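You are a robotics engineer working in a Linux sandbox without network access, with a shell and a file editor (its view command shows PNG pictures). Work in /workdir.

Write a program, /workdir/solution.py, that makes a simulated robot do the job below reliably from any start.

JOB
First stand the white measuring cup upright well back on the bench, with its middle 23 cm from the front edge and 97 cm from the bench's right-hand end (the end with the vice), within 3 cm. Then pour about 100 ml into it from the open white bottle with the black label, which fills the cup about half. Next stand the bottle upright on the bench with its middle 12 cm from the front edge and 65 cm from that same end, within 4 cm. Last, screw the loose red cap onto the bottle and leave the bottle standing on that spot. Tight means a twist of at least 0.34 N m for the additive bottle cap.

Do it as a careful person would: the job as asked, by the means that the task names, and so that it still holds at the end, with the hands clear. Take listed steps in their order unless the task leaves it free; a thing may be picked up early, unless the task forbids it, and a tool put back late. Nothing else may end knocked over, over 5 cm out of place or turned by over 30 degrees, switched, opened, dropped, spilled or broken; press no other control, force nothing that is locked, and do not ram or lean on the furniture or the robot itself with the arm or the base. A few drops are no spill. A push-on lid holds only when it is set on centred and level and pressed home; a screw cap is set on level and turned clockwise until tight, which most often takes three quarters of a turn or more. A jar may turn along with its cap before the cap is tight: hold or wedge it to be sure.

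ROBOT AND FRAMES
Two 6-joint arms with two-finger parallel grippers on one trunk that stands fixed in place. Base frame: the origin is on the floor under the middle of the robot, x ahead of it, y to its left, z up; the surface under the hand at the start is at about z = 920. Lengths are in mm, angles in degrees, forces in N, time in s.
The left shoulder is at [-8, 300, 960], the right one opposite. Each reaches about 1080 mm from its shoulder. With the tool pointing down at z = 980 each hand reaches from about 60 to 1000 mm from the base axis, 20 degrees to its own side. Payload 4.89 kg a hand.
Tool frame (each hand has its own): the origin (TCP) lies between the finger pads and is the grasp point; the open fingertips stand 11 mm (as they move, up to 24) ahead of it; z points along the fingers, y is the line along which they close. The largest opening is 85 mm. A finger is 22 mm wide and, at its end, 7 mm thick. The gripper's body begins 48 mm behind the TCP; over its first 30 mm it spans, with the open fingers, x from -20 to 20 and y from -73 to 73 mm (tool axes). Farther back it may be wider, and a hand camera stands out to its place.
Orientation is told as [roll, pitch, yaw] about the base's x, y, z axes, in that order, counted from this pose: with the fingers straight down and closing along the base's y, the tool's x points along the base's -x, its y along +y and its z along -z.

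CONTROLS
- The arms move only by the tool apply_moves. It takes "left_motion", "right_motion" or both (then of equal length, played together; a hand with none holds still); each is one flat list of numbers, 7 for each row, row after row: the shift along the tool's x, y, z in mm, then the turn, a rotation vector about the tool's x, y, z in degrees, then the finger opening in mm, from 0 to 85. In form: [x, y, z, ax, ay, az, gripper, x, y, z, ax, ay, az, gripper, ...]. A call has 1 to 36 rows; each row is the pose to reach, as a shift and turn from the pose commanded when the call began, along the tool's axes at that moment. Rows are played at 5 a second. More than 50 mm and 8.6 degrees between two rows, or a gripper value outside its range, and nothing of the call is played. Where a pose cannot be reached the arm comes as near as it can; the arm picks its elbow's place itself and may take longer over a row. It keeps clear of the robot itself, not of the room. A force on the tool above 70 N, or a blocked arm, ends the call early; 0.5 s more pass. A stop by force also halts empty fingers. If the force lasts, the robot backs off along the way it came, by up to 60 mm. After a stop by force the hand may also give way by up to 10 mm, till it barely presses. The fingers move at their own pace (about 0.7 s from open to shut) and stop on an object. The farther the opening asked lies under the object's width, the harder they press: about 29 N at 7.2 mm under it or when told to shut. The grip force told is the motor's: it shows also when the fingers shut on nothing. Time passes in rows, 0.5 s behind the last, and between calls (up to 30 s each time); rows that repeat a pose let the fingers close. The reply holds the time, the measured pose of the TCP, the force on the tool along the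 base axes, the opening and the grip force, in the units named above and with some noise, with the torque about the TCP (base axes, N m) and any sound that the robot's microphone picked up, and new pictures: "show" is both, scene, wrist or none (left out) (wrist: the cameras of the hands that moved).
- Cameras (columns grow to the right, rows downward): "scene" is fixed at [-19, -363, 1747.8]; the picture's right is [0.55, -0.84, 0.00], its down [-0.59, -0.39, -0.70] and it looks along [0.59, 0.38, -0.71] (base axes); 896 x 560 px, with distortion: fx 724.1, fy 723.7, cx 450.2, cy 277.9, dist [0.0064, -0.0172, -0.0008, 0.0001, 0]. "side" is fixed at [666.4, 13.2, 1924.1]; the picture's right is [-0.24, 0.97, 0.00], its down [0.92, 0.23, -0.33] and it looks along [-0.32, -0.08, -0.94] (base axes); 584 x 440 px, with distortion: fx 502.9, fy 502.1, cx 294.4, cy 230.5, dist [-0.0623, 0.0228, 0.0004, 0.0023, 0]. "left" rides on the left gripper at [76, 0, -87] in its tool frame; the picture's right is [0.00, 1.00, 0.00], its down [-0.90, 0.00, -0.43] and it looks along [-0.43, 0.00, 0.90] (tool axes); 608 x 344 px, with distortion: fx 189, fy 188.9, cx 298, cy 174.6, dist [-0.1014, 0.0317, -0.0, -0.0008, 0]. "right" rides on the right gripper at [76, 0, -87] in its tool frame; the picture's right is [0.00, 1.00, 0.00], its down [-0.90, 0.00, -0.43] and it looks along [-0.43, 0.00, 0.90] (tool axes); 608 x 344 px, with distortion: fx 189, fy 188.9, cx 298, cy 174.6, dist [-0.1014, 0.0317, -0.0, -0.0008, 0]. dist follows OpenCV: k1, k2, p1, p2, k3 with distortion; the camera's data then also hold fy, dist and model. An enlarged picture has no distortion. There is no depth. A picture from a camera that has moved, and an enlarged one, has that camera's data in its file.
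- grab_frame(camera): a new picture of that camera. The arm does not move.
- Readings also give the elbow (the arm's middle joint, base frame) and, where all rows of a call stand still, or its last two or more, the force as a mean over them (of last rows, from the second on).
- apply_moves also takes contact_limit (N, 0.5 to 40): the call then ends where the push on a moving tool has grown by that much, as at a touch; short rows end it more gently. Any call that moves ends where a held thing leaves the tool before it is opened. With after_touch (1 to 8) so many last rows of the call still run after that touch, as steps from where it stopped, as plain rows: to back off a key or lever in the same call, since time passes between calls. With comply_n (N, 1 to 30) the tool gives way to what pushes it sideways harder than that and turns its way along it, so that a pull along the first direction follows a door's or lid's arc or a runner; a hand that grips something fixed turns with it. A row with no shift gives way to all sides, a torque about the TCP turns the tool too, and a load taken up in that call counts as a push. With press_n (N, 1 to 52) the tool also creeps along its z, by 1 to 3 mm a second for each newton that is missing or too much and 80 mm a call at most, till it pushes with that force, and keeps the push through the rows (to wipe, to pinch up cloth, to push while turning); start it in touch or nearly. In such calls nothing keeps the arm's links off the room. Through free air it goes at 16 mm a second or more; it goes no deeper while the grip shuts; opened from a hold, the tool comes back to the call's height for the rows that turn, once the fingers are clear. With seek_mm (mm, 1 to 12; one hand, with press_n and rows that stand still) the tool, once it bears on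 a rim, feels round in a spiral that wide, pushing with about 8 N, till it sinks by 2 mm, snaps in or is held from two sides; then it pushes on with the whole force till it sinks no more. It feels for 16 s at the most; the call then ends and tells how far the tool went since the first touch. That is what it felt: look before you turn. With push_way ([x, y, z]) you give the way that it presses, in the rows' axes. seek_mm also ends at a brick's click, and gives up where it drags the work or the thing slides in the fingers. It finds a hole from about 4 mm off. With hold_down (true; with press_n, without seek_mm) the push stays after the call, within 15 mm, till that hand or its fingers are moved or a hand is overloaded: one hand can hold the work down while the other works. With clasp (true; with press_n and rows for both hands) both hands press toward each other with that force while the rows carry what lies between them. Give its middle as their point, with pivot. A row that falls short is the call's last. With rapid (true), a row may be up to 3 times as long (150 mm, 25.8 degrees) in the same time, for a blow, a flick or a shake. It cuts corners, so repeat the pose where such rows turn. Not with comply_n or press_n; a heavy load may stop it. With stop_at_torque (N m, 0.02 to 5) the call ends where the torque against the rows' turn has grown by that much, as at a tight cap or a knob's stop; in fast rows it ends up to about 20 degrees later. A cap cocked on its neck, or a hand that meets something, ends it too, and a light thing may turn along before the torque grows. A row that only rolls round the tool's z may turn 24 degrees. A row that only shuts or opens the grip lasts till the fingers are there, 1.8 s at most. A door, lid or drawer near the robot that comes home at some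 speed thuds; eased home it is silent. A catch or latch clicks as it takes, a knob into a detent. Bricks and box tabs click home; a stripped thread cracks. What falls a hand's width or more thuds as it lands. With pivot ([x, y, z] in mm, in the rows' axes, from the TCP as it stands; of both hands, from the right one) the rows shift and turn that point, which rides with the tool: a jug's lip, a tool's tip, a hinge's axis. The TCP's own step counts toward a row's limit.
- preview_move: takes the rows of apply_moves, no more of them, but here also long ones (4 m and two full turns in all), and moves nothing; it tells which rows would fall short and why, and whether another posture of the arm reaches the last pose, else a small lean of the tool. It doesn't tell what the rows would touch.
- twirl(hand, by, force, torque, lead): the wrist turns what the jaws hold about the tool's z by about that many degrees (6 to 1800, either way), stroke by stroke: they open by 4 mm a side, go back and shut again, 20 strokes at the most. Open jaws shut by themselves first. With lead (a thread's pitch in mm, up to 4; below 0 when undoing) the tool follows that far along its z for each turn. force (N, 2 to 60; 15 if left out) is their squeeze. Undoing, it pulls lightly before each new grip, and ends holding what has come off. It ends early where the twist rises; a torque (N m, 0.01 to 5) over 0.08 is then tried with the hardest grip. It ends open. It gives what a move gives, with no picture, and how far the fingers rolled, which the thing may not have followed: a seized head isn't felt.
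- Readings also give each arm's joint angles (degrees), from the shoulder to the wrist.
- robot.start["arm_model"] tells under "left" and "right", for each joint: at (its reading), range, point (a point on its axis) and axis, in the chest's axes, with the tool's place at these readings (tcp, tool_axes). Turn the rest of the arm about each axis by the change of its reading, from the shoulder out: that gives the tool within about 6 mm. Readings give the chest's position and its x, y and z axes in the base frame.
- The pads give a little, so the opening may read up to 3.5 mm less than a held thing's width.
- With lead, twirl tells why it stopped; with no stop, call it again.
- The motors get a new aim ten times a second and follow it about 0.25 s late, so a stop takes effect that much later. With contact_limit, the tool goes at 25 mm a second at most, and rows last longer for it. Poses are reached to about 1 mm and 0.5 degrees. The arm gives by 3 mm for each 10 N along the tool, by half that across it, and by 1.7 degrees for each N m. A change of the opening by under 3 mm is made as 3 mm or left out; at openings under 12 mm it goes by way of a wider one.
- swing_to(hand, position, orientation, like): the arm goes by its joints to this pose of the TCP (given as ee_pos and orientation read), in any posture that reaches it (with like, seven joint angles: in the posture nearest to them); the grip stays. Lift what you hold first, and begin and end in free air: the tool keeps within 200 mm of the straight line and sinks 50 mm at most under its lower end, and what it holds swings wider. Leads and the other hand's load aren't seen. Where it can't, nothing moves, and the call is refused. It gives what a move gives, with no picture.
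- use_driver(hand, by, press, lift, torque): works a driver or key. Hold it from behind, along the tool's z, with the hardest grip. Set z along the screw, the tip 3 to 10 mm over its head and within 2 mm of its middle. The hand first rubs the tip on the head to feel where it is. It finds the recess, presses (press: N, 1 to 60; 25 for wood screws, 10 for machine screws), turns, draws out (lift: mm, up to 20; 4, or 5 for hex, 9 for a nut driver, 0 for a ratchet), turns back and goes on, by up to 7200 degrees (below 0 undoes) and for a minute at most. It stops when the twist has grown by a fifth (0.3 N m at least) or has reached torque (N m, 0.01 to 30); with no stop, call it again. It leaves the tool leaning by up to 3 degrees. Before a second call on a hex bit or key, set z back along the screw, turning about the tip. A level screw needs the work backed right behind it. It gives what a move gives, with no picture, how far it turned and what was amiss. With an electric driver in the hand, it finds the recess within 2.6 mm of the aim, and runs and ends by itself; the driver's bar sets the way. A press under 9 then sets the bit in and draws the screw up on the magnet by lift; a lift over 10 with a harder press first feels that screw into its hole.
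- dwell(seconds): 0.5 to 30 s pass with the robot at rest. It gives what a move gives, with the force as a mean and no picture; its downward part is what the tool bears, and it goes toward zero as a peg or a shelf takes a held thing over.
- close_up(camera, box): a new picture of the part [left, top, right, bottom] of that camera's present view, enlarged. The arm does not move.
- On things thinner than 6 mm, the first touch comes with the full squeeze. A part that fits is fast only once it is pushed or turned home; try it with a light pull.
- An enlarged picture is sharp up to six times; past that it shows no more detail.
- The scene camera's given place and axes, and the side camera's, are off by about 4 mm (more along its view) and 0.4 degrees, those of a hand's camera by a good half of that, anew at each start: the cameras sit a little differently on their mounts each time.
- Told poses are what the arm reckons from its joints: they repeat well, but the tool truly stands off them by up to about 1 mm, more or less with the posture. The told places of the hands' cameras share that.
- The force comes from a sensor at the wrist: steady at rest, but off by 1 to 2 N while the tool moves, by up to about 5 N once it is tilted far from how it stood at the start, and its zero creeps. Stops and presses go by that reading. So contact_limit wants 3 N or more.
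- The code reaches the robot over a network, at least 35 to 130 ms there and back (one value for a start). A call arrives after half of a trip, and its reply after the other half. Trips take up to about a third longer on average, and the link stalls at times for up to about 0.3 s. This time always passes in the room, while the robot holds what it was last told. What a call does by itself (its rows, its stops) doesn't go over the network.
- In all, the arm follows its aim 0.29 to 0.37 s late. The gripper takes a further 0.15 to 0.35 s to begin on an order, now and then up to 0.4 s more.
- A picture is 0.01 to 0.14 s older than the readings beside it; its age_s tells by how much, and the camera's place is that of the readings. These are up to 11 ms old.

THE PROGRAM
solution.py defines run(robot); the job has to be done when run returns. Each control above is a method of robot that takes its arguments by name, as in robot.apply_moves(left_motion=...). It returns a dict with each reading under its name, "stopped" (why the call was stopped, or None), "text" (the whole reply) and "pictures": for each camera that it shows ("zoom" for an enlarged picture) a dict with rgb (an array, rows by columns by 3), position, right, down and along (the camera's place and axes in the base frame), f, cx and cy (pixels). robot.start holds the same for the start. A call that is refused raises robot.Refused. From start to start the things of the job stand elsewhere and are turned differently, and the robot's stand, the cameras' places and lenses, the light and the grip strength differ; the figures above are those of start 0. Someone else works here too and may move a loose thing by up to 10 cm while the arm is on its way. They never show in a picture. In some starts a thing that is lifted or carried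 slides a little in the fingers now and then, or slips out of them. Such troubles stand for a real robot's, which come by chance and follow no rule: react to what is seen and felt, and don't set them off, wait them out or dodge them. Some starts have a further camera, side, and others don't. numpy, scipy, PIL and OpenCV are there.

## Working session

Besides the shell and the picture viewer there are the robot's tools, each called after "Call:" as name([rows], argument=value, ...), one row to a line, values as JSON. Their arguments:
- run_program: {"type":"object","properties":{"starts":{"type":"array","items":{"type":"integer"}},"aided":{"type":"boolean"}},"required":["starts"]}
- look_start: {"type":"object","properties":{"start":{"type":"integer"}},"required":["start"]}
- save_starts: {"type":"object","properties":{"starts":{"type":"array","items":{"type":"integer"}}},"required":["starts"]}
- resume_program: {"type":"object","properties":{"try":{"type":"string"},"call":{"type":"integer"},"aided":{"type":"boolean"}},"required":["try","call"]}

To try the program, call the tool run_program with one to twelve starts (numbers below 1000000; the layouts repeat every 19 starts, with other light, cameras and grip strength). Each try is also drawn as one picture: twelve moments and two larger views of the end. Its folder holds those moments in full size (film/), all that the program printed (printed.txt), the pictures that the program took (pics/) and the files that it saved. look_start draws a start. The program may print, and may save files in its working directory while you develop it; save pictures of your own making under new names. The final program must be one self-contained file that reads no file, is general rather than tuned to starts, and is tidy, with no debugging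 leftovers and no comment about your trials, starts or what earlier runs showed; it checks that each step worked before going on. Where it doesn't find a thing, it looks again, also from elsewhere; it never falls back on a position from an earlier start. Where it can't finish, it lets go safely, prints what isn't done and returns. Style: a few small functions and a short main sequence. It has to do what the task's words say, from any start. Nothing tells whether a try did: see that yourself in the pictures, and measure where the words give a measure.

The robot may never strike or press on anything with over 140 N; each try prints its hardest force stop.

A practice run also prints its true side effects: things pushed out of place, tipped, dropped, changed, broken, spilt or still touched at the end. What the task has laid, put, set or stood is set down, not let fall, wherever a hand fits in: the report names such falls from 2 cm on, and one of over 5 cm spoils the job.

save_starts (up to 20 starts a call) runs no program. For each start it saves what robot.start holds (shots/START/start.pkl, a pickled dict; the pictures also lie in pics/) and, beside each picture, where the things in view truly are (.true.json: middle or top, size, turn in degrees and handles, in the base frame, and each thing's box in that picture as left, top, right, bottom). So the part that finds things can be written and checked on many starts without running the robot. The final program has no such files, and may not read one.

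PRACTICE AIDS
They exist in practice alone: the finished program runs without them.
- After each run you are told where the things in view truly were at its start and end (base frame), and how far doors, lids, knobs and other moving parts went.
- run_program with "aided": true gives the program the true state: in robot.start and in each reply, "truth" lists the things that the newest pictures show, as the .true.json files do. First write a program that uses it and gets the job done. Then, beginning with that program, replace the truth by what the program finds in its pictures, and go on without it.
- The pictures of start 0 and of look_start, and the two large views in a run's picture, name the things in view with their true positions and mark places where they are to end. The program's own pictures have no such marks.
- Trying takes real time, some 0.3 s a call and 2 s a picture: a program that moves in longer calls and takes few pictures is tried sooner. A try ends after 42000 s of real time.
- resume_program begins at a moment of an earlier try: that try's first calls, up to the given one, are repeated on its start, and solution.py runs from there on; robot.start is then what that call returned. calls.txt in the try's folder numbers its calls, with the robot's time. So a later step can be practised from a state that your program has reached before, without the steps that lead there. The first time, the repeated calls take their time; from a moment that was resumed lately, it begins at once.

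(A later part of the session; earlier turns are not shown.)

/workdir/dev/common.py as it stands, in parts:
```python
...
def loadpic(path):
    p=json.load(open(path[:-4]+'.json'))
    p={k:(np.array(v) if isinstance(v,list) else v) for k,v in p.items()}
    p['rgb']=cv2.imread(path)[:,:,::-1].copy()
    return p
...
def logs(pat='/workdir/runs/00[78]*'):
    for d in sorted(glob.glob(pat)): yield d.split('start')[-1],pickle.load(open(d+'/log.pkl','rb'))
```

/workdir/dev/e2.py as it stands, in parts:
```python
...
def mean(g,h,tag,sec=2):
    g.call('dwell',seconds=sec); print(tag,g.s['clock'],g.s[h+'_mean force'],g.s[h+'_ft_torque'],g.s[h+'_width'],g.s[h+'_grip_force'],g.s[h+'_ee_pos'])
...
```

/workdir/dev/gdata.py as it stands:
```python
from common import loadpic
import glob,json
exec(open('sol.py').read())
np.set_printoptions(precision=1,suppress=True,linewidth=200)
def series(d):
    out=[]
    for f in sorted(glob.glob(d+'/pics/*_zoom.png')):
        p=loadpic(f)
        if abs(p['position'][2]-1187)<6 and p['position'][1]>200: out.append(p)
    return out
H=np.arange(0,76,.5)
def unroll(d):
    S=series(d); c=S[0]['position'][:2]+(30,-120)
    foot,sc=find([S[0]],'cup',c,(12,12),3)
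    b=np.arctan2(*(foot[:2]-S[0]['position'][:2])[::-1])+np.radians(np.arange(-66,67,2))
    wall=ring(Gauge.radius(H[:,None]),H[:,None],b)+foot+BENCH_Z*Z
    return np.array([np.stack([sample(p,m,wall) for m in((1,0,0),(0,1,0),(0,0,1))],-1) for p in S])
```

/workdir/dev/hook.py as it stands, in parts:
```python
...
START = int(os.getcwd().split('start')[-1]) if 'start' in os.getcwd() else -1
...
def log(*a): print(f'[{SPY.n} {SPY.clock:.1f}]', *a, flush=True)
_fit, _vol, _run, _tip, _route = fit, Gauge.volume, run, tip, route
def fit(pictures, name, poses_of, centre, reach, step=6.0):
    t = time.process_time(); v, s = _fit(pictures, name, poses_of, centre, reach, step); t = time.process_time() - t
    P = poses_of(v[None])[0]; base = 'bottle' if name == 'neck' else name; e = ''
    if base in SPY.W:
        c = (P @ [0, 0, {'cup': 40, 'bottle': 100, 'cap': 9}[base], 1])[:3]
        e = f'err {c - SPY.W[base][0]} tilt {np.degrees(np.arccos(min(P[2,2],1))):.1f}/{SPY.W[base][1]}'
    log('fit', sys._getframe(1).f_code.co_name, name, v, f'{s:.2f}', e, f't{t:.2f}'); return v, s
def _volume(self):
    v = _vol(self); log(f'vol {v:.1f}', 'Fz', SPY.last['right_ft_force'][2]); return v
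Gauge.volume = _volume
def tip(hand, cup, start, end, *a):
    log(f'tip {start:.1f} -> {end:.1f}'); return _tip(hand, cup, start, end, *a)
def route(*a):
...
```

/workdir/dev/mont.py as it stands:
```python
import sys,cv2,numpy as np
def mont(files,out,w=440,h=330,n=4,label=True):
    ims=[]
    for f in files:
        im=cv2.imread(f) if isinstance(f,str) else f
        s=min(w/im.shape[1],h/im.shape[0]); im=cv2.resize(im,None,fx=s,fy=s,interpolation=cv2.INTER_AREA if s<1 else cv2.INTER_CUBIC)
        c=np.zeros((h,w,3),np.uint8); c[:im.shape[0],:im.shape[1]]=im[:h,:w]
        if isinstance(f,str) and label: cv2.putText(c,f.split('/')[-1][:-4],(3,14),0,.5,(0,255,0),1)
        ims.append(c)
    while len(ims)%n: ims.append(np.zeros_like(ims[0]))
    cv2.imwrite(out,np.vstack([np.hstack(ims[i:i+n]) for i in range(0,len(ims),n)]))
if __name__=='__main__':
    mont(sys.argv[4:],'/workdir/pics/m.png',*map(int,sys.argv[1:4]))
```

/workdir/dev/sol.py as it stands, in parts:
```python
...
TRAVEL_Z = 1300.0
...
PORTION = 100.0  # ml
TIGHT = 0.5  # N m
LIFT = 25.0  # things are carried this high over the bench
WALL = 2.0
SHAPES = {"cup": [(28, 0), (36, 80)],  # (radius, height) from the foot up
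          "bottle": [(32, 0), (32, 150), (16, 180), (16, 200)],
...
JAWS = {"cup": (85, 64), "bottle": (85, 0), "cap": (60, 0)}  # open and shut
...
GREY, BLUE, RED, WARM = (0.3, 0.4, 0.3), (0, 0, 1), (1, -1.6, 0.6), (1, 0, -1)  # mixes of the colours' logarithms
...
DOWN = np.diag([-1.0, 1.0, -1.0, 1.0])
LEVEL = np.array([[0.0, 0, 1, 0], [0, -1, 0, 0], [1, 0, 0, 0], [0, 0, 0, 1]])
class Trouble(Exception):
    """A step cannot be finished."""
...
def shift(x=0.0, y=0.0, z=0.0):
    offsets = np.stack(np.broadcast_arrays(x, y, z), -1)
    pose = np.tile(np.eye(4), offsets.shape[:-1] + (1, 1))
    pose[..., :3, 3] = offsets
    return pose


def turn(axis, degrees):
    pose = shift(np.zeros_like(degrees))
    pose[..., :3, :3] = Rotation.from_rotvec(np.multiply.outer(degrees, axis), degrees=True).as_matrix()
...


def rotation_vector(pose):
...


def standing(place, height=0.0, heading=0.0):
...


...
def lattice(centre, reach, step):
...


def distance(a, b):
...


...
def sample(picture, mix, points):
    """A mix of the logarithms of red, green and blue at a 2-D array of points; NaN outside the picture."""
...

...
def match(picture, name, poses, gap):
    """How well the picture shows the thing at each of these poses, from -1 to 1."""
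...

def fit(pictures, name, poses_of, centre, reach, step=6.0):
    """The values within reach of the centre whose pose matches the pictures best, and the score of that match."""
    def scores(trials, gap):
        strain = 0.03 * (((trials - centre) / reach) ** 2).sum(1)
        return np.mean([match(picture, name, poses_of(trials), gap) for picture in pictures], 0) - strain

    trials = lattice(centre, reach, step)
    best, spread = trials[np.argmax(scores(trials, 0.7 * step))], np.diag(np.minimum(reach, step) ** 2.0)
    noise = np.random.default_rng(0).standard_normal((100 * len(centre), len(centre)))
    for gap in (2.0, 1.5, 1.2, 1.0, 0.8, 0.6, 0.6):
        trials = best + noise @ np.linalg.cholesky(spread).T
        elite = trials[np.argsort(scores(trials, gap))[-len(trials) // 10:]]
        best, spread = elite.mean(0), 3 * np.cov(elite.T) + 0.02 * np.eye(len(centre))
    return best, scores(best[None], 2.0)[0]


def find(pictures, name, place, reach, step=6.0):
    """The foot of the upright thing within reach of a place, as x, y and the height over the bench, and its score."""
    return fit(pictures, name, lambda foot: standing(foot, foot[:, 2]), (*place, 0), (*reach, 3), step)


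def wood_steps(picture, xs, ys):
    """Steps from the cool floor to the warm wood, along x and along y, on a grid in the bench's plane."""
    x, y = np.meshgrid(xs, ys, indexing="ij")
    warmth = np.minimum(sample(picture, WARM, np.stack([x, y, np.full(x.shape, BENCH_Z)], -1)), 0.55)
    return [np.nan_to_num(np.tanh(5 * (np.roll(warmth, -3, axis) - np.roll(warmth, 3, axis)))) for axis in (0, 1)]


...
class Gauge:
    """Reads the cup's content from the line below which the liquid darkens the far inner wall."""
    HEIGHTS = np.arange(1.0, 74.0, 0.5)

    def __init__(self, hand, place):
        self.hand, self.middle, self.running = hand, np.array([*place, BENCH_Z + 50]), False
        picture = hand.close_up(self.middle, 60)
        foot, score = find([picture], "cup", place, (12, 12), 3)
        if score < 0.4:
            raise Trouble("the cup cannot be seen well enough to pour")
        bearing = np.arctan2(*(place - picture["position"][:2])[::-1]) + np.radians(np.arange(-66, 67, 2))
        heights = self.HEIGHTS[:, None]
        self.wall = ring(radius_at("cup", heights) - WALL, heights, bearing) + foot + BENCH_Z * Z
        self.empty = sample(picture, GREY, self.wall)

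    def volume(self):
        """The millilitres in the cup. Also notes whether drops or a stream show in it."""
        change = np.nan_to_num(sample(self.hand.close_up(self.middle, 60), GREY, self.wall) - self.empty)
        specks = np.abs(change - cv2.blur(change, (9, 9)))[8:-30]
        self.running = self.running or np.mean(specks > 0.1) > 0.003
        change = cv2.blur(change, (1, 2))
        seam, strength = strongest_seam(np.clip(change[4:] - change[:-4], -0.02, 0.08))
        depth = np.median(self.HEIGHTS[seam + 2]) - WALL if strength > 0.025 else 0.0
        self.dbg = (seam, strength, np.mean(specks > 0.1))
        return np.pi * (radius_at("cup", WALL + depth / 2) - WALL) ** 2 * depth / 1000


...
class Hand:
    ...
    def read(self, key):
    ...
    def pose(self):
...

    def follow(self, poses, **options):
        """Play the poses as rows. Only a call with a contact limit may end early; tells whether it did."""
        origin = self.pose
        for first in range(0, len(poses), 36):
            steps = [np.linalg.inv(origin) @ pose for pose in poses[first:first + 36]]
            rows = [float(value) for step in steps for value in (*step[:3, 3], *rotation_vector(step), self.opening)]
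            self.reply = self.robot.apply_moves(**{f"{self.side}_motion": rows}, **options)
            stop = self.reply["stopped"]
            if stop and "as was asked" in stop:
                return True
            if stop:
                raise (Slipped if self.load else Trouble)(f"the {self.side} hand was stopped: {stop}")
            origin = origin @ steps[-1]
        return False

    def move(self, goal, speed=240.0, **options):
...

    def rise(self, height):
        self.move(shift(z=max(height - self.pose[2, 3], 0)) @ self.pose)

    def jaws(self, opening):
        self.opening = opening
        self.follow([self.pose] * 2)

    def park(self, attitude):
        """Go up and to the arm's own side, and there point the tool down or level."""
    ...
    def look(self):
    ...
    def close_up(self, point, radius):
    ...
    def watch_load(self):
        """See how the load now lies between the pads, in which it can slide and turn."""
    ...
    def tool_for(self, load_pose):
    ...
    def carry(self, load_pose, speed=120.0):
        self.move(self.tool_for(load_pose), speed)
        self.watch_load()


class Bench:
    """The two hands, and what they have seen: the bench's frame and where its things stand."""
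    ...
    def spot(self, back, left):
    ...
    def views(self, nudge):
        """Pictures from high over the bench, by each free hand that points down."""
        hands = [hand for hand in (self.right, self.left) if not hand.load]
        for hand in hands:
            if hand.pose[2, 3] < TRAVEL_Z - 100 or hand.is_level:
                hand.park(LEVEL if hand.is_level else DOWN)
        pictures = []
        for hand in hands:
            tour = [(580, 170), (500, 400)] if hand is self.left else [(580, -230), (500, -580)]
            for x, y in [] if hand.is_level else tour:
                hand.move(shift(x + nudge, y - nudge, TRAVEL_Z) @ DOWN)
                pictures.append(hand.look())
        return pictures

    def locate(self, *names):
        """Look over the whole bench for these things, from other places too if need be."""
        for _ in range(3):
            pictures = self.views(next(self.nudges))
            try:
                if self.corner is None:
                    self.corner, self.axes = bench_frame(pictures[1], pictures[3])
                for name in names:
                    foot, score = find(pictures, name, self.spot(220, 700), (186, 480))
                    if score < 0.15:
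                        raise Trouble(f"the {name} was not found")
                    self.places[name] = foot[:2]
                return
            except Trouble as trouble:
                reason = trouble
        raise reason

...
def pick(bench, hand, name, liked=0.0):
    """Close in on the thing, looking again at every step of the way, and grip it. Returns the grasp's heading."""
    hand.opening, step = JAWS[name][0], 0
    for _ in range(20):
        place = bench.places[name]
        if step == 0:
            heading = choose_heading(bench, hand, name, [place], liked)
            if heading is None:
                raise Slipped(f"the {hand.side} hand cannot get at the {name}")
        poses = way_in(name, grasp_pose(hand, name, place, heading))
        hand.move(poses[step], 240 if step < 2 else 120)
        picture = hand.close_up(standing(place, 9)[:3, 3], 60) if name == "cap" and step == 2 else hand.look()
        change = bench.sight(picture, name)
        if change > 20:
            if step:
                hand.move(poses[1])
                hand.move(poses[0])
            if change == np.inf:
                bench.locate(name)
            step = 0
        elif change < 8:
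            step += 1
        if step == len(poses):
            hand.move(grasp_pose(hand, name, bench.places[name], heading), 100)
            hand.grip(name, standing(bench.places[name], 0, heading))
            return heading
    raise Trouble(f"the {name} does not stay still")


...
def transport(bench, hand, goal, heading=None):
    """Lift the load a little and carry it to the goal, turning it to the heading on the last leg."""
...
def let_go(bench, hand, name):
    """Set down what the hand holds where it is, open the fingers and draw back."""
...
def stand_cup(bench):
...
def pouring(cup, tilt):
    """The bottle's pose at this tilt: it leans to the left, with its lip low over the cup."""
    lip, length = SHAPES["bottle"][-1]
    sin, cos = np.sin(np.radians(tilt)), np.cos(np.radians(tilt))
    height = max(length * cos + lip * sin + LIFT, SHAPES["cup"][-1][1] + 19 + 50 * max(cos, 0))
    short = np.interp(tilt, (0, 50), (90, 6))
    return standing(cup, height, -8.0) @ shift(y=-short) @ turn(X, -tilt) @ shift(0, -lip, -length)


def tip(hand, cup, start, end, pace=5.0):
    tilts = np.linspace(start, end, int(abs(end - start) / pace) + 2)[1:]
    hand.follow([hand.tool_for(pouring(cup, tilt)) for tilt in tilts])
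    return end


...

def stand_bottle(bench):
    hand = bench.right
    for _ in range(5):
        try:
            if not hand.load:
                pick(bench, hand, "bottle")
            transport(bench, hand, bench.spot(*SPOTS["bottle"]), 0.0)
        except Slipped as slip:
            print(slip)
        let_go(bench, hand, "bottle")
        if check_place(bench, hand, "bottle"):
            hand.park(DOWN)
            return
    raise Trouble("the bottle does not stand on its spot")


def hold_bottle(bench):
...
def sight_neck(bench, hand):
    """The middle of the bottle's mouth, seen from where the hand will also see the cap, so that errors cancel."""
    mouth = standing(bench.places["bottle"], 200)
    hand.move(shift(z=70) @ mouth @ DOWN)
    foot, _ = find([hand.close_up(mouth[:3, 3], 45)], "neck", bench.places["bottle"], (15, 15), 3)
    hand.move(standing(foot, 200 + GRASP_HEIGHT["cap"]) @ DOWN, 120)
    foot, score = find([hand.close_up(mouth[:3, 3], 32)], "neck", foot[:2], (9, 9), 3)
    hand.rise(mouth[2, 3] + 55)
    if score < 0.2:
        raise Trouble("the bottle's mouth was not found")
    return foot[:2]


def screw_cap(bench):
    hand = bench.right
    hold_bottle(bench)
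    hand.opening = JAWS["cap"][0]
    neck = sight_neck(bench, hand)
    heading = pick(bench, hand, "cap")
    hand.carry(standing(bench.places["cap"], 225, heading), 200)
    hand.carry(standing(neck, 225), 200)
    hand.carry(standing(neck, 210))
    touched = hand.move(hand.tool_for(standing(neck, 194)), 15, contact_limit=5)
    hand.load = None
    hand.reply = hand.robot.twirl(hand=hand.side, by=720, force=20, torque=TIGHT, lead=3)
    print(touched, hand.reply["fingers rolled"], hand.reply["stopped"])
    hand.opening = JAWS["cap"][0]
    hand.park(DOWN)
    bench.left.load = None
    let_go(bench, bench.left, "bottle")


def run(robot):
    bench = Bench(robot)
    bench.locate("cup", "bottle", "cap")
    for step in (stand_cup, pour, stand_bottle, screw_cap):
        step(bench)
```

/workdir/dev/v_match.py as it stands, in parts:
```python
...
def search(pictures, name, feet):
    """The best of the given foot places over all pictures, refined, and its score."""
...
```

View /workdir/pics/o.png

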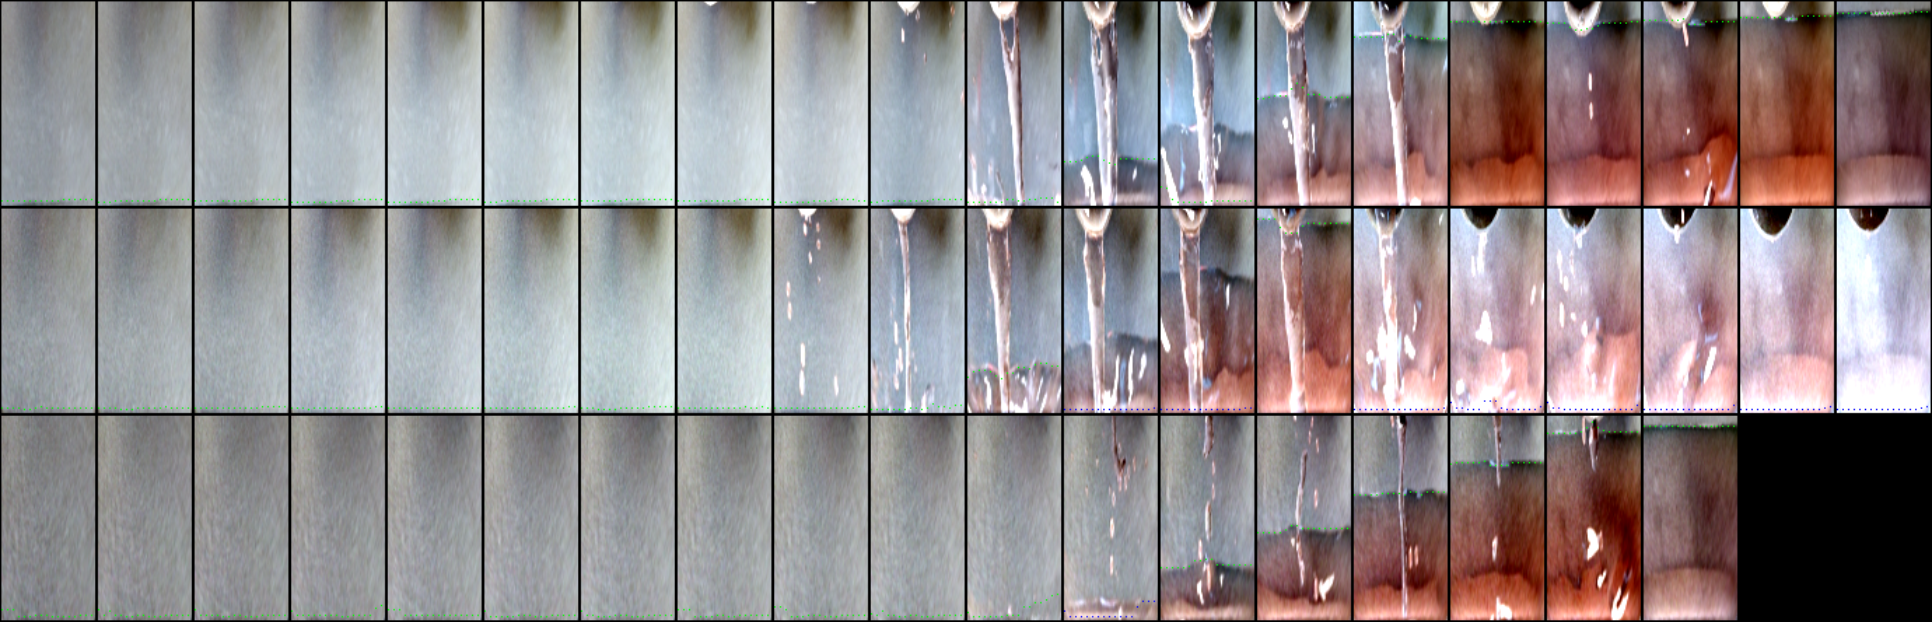

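```bash
cd /workdir/dev; python3 - <<'E'
s=open('sol.py').read()
def rep(a,b):
    global s
    assert s.count(a)>=1,a
    s=s.replace(a,b)
rep("HEIGHTS = np.arange(1.0, 74.0, 0.5)","HEIGHTS = np.arange(6.0, 74.0, 0.5)")
rep("[8:-30]","[:-30]")
rep("self.running = self.running or np.mean","self.running = np.mean")
open('sol.py','w').write(s)
E
python3 t_g2.py ../runs/009_start21 ../runs/009_start23 ../runs/004_start1
cat > t_s.py <<'E'
exec(open('gdata.py').read())
fs=sorted(glob.glob('../runs/009_start21/pics/*.png')); fs=[f for f in fs if not f.split('/')[-1].startswith('000')][:4]; print(fs)
P=[loadpic(f) for f in fs]
for c in((520,210),(527,-129)):
    T=standing(lattice(c,(12,12),6))
    for gap in(4.2,3,2): 
        m=np.array([match(p,'cup',T,gap) for p in P]); print(c,gap,m[:,m.mean(0).argmax()]*100)
from mont import mont
mont(fs,'../pics/m.png',450,255,4)
E
python3 t_s.py
```

```text
009_start21 quiet max [11.2  0.6] 0(19,109) 14(39,84) 35(68,158) 63(65,153) 94(65,103) 128(61,194) 157(76,100) 175(80,0) 174(79,0) 174(78,13) 175(78,21) 179(77,97) 180(79,0) 185(80,0)
009_start23 quiet max [12.8  0. ] 0(14,27) 0(25,60) 17(35,67) 32(63,105) 62(67,151) 89(66,205) 128(67,138) 154(72,101) 182(73,72) 39(42,167) 52(26,74) 58(44,84) 103(33,68) 114(35,45) 43(33,58) 187(34,3) 55(39,102) 52(34,7)
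004_start1 quiet max [15.6  0.1] 12(37,20) 43(73,51) 76(77,69) 111(76,60) 145(76,29) 180(72,80) 187(80,0)
['../runs/009_start21/pics/002_right.png', '../runs/009_start21/pics/004_right.png', '../runs/009_start21/pics/007_left.png', '../runs/009_start21/pics/009_left.png']
(520, 210) 4.2 [49.1  7.2 19.  51.5]
(520, 210) 3 [26.2  4.3 10.8 53.1]
(520, 210) 2 [17.7  3.1  6.7 44.7]
(527, -129) 4.2 [39.1 35.  25.3 25.3]
(527, -129) 3 [34.2 32.5 21.9 21.1]
(527, -129) 2 [28.7 28.  17.4 16.3]
```

View /workdir/pics/m.png

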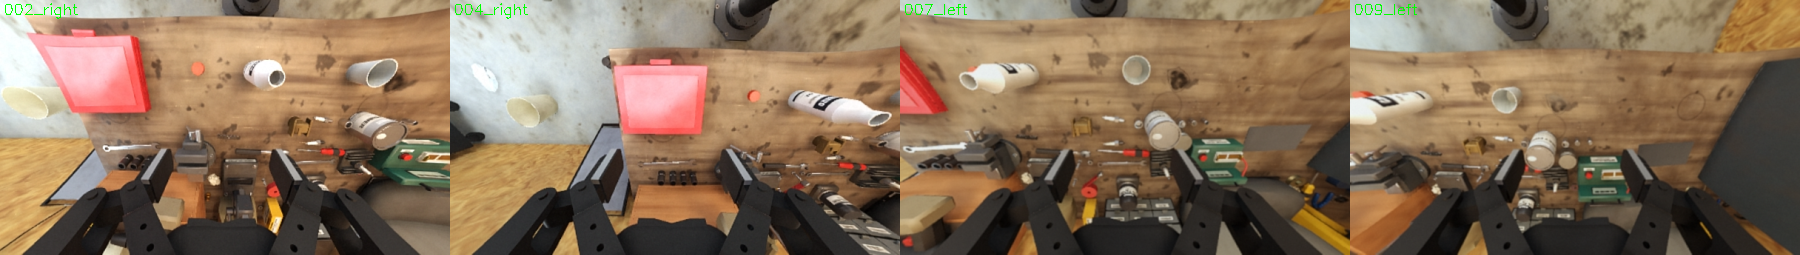

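```bash
cd /workdir/dev; python3 - <<'E'
import re
s=open('sol.py').read()
def rep(a,b):
    global s
    assert s.count(a)>=1,a
    s=s.replace(a,b)
rep("def fit(pictures,","def fit(picture,"); rep("matches the pictures best","matches the picture best")
rep('''        strain = 0.03 * (((trials - centre) / reach) ** 2).sum(1)
        return np.mean([match(picture, name, poses_of(trials), gap) for picture in pictures], 0) - strain
''','''        return match(picture, name, poses_of(trials), gap) - 0.03 * (((trials - centre) / reach) ** 2).sum(1)
''')
rep("def find(pictures,","def find(picture,"); rep("return fit(pictures,","return fit(picture,")
s=re.sub(r"(find|fit)\(\[picture\],",r"\1(picture,",s)
s=re.sub(r"find\(\[(hand.close_up\(mouth\[:3, 3\], \d+\))\],",r"find(\1,",s)
rep('''def wood_steps''','''def search(pictures, name, centre, reach):
    """Of the places that the single pictures suggest, the one that two of them bear out best, and its score."""
    guesses = [find(picture, name, centre, reach)[0][:2] for picture in pictures]
    scores = [np.mean(sorted(find(picture, name, guess, (18, 18))[1] for picture in pictures)[-2:])
              for guess in guesses]
    return guesses[np.argmax(scores)], max(scores)


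def wood_steps''')
rep('''                    foot, score = find(pictures, name, self.spot(220, 700), (186, 480))
                    if score < 0.15:
                        raise Trouble(f"the {name} was not found")
                    self.places[name] = foot[:2]
''','''                    place, score = search(pictures, name, self.spot(220, 700), (186, 480))
                    if score < 0.3:
                        raise Trouble(f"the {name} was not found")
                    self.places[name] = place
''')
open('sol.py','w').write(s)
E
cat > t_s.py <<'E'
from common import logs
exec(open('gdata.py').read())
res={}
for st,L in logs():
    corner=L[-1]['W'].get('corner',np.array([380,-770])); S=[e for e in L if e['tag'] in('A','B')]; W=S[-1]['W']
    for cams in(('left','right'),('left',),('right',)):
      P=[e['pic'] for e in S if e['cam'] in cams]
      for n in('cup','bottle','cap'):
        G=[find(p,n,corner+(220,700),(186,480))[0][:2] for p in P]
        sc=[np.mean(sorted(find(p,n,g,(18,18))[1] for p in P)[-2:]) for g in G]
        ok=[distance(g,W[n][:2])<20 for g in G]
        res.setdefault((cams,n),[]).append((max([a for a,o in zip(sc,ok) if o]+[0]),max([a for a,o in zip(sc,ok) if not o]+[0]),distance(G[np.argmax(sc)],W[n][:2])))
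for k,v in res.items(): v=np.array(v); print(k,'true',np.sort(v[:,0])[:4]*100,'false',np.sort(v[:,1])[-3:]*100,'err',np.sort(v[:,2])[-3:])
E
python3 t_s.py
```

```text
(('left', 'right'), 'cup') true [49.3 52.5 53.5 56.6] false [34.6 36.3 41.7] err [5.5 6.1 6.7]
(('left', 'right'), 'bottle') true [46.6 64.1 67.1 67.5] false [31.  32.  32.3] err [6.3 6.9 8. ]
(('left', 'right'), 'cap') true [43.  44.4 46.2 52.2] false [36.6 37.5 39.2] err [4.7 5.3 5.6]
(('left',), 'cup') true [38.1 38.5 41.2 42.2] false [24.2 27.8 34.6] err [5.4 6.1 7.1]
(('left',), 'bottle') true [ 0.  21.4 38.6 39.9] false [31.  32.  32.3] err [  8.  693.1 702.9]
(('left',), 'cap') true [ 0.   0.  11.8 12.4] false [23.6 24.4 24.4] err [219.  222.1 225. ]
(('right',), 'cup') true [30.2 36.1 39.8 40.9] false [32.1 33.1 36.3] err [5.9 6.7 7.5]
(('right',), 'bottle') true [45.  59.2 60.5 60.5] false [ 0.   0.  18.3] err [ 5.5  6.3 13.3]
(('right',), 'cap') true [28.2 38.  44.2 46.2] false [0. 0. 0.] err [4.7 4.7 5.3]
```

```bash
cd /workdir/dev; python3 - <<'E'
s=open('sol.py').read()
def rep(a,b):
    global s
    assert s.count(a)>=1,a
    s=s.replace(a,b)
def between(a,b,new):
    global s
    i=s.index(a); j=s.index(b,i); s=s[:i]+new+s[j:]
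between("    def follow(self","    def rise(",'''    def move(self, *goals, speed=240.0, **options):
        """Go through the goals in straight legs. Only a contact limit may end this early; tells whether it did."""
        origin, poses = self.pose, []
        for start, goal in zip((origin, *goals), goals):
            step = np.linalg.inv(start) @ goal
            spin = rotation_vector(step)
            count = int(max(np.linalg.norm(step[:3, 3]) * 5 / speed, np.linalg.norm(spin) / 8)) + 1
            poses += [start @ shift(*step[:3, 3] * part) @ turn(spin, part) for part in np.arange(1, count + 1) / count]
        for first in range(0, len(poses), 36):
            steps = [np.linalg.inv(origin) @ pose for pose in poses[first:first + 36]]
            rows = [float(value) for step in steps for value in (*step[:3, 3], *rotation_vector(step), self.opening)]
            self.reply = self.robot.apply_moves(**{f"{self.side}_motion": rows}, **options)
            stop = self.reply["stopped"]
            if stop and "as was asked" in stop:
                return True
            if stop:
                raise (Slipped if self.load else Trouble)(f"the {self.side} hand was stopped: {stop}")
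            origin = origin @ steps[-1]
        return False

''')
rep("self.follow([self.pose] * 2)","self.move(self.pose, self.pose)")
rep("self.move(self.tool_for(load_pose), speed)","self.move(self.tool_for(load_pose), speed=speed)")
rep("hand.move(poses[step], 240 if","hand.move(poses[step], speed=240 if")
rep('''                hand.move(poses[1])
                hand.move(poses[0])
''','''                hand.move(poses[1], poses[0])
''')
rep("heading), 100)","heading), speed=100)")
rep("@ DOWN, 120)","@ DOWN, speed=120)")
rep("194)), 15, contact","194)), speed=15, contact")
rep('''            for x, y in [] if hand.is_level else tour:
                hand.move(shift(x + nudge, y - nudge, TRAVEL_Z) @ DOWN)
                pictures.append(hand.look())
''','''            for x, y in tour[:1] if hand.is_level else tour:
                if not hand.is_level:
                    hand.move(shift(x + nudge, y - nudge, TRAVEL_Z) @ DOWN)
                pictures.append(hand.look())
''')
rep('''        self.empty = sample(picture, GREY, self.wall)
''','''        self.empty, self.cup = sample(picture, GREY, self.wall), standing(foot, foot[2])
''')
rep('''        change = np.nan_to_num(sample(self.hand.close_up(self.middle, 60), GREY, self.wall) - self.empty)
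''','''        picture = self.hand.close_up(self.middle, 60)
        if match(picture, "cup", self.cup[None], 1.5)[0] < 0.25:
            raise Trouble("the cup is no longer under the bottle")
        change = np.nan_to_num(sample(picture, GREY, self.wall) - self.empty)
''')
between("def tip(","def stand_bottle",'''def tip(hand, cup, tilt):
    """Take the bottle along its pouring path to this tilt."""
    now = np.degrees(np.arccos(min((hand.pose @ hand.hold)[2, 2], 1)))
    hand.move(*[hand.tool_for(pouring(cup, angle)) for angle in np.linspace(now, tilt, int(abs(tilt - now) / 5) + 2)[1:]])


def meter(hand, cup, gauge):
    """Tilt the bottle by the flow that the gauge shows, more gently towards the end, till the portion is in the cup."""
    tilt, flow, unread = 56.0, 0.0, 0
    volume = gauge.volume()
    while volume < PORTION - 7:
        if tilt > 115 or unread > 8:
            raise Trouble(f"the cup shows only {volume:.0f} ml")
        before, since = volume, hand.reply["clock"]
        tip(hand, cup, tilt)
        hand.watch_load()
        volume = gauge.volume()
        flow = max(volume - before, 0) / (hand.reply["clock"] - since)
        unread += gauge.running and not volume
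        if volume + 1.3 * flow > PORTION:
            tilt -= 8
            tip(hand, cup, tilt)
            hand.watch_load()
            volume = gauge.volume()
        elif gauge.running or flow > 2:
            tilt += np.clip(0.1 * (np.interp(PORTION - volume, (15, 50), (6, 13)) - flow), -2, 0.7)
        else:
            tilt += np.interp(PORTION - volume, (10, 60), (1, 2))


def pour(bench):
    hand, cup = bench.right, bench.places["cup"]
    lookout = shift(46, 120) @ standing(cup, 180) @ DOWN
    bench.left.move(lookout)
    gauge = Gauge(bench.left, cup)
    hand.park(LEVEL)
    for _ in range(6):
        try:
            pick(bench, hand, "bottle")
            bench.left.move(lookout)
            transport(bench, hand, pouring(cup, 0)[:2, 3], POUR_HEADING)
            try:
                meter(hand, cup, gauge)
            finally:
                tip(hand, cup, 0)
        except Slipped as slip:
            print(slip)
            let_go(bench, hand, "bottle")
        bench.left.move(lookout)
        volume = gauge.volume()
        if volume > PORTION - 10:
            print(f"the cup holds about {volume:.0f} ml")
            return
    raise Trouble("the portion could not be poured")


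''')
rep("standing(cup, height, -8.0)","standing(cup, height, POUR_HEADING)")
rep("WALL = 2.0\n","POUR_HEADING = -8.0  # keeps the tilted bottle's foot away from the things at the back\nWALL = 2.0\n")
open('sol.py','w').write(s)
h=open('hook.py').read()
h=h.replace('''def tip(hand, cup, start, end, *a):
    log(f'tip {start:.1f} -> {end:.1f}'); return _tip(hand, cup, start, end, *a)''','''def tip(hand, cup, end):
    log(f'tip {end:.1f}'); return _tip(hand, cup, end)''')
h=h.replace("log('fit', sys._getframe(1).f_code.co_name,","who = sys._getframe(1).f_code.co_name\n    if who == 'find': who = sys._getframe(2).f_code.co_name\n    if who in ('search', '<genexpr>', '<listcomp>'): return v, s\n    log('fit', who,")
h=h.replace("log(f'vol {v:.1f}', 'Fz', SPY.last['right_ft_force'][2])","log(f'vol {v:.1f}', int(self.running))")
h=h.replace("def run(robot):","_search = search\ndef search(p, name, *a):\n    v, s = _search(p, name, *a); log('search', name, v, f'{s:.2f}', v - SPY.W[name][0][:2] if name in SPY.W else ''); return v, s\ndef run(robot):")
open('hook.py','w').write(h)
E
cat > x_cap.py <<'E'

def _run(robot):
    bench = Bench(robot); bench.locate("cup", "bottle", "cap")
    stand_cup(bench); bench.left.park(DOWN)
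    bench.right.park(LEVEL); stand_bottle(bench)
    hand = bench.right
    hold_bottle(bench)
    hand.opening = JAWS["cap"][0]
    neck = sight_neck(bench, hand)
    dx, tilt = {40:(0,0),41:(2,0),42:(3.5,0),43:(5,0),44:(7,0),45:(10,0),46:(0,6),47:(0,12)}[START]
    heading = pick(bench, hand, "cap")
    hand.carry(standing(bench.places["cap"], 225, heading), 200)
    hand.carry(standing(neck, 225), 200)
    hand.carry(standing(neck, 212))
    neck = neck + (dx, 0)
    hand.move(hand.tool_for(standing(neck, 212) @ turn(Y, float(tilt))))
    touched = hand.move(hand.tool_for(standing(neck, 194) @ turn(Y, float(tilt))), speed=15, contact_limit=5)
    def rep(tag):
        bench.left.close_up(np.array([*neck, 1120.]), 35); hand.look()
        print(tag, 'off', SPY.W['cap'][0] - SPY.W['bottle'][0], 'tilt', SPY.W['cap'][1], SPY.W['bottle'][1], 'z', hand.pose[2, 3], hand.reply.get("fingers rolled"), (hand.reply["stopped"] or '')[-40:])
    rep(f'on {dx} {tilt}')
    hand.load = None
    hand.reply = hand.robot.twirl(hand=hand.side, by=540, force=20, torque=TIGHT, lead=3); rep('twirl')
    hand.jaws(0)
    hand.move(shift(z=8) @ hand.pose, speed=10, contact_limit=6); rep('pull')
E
cat sol.py hook.py x_cap.py > ../solution.py
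```

```text
(no output)
```

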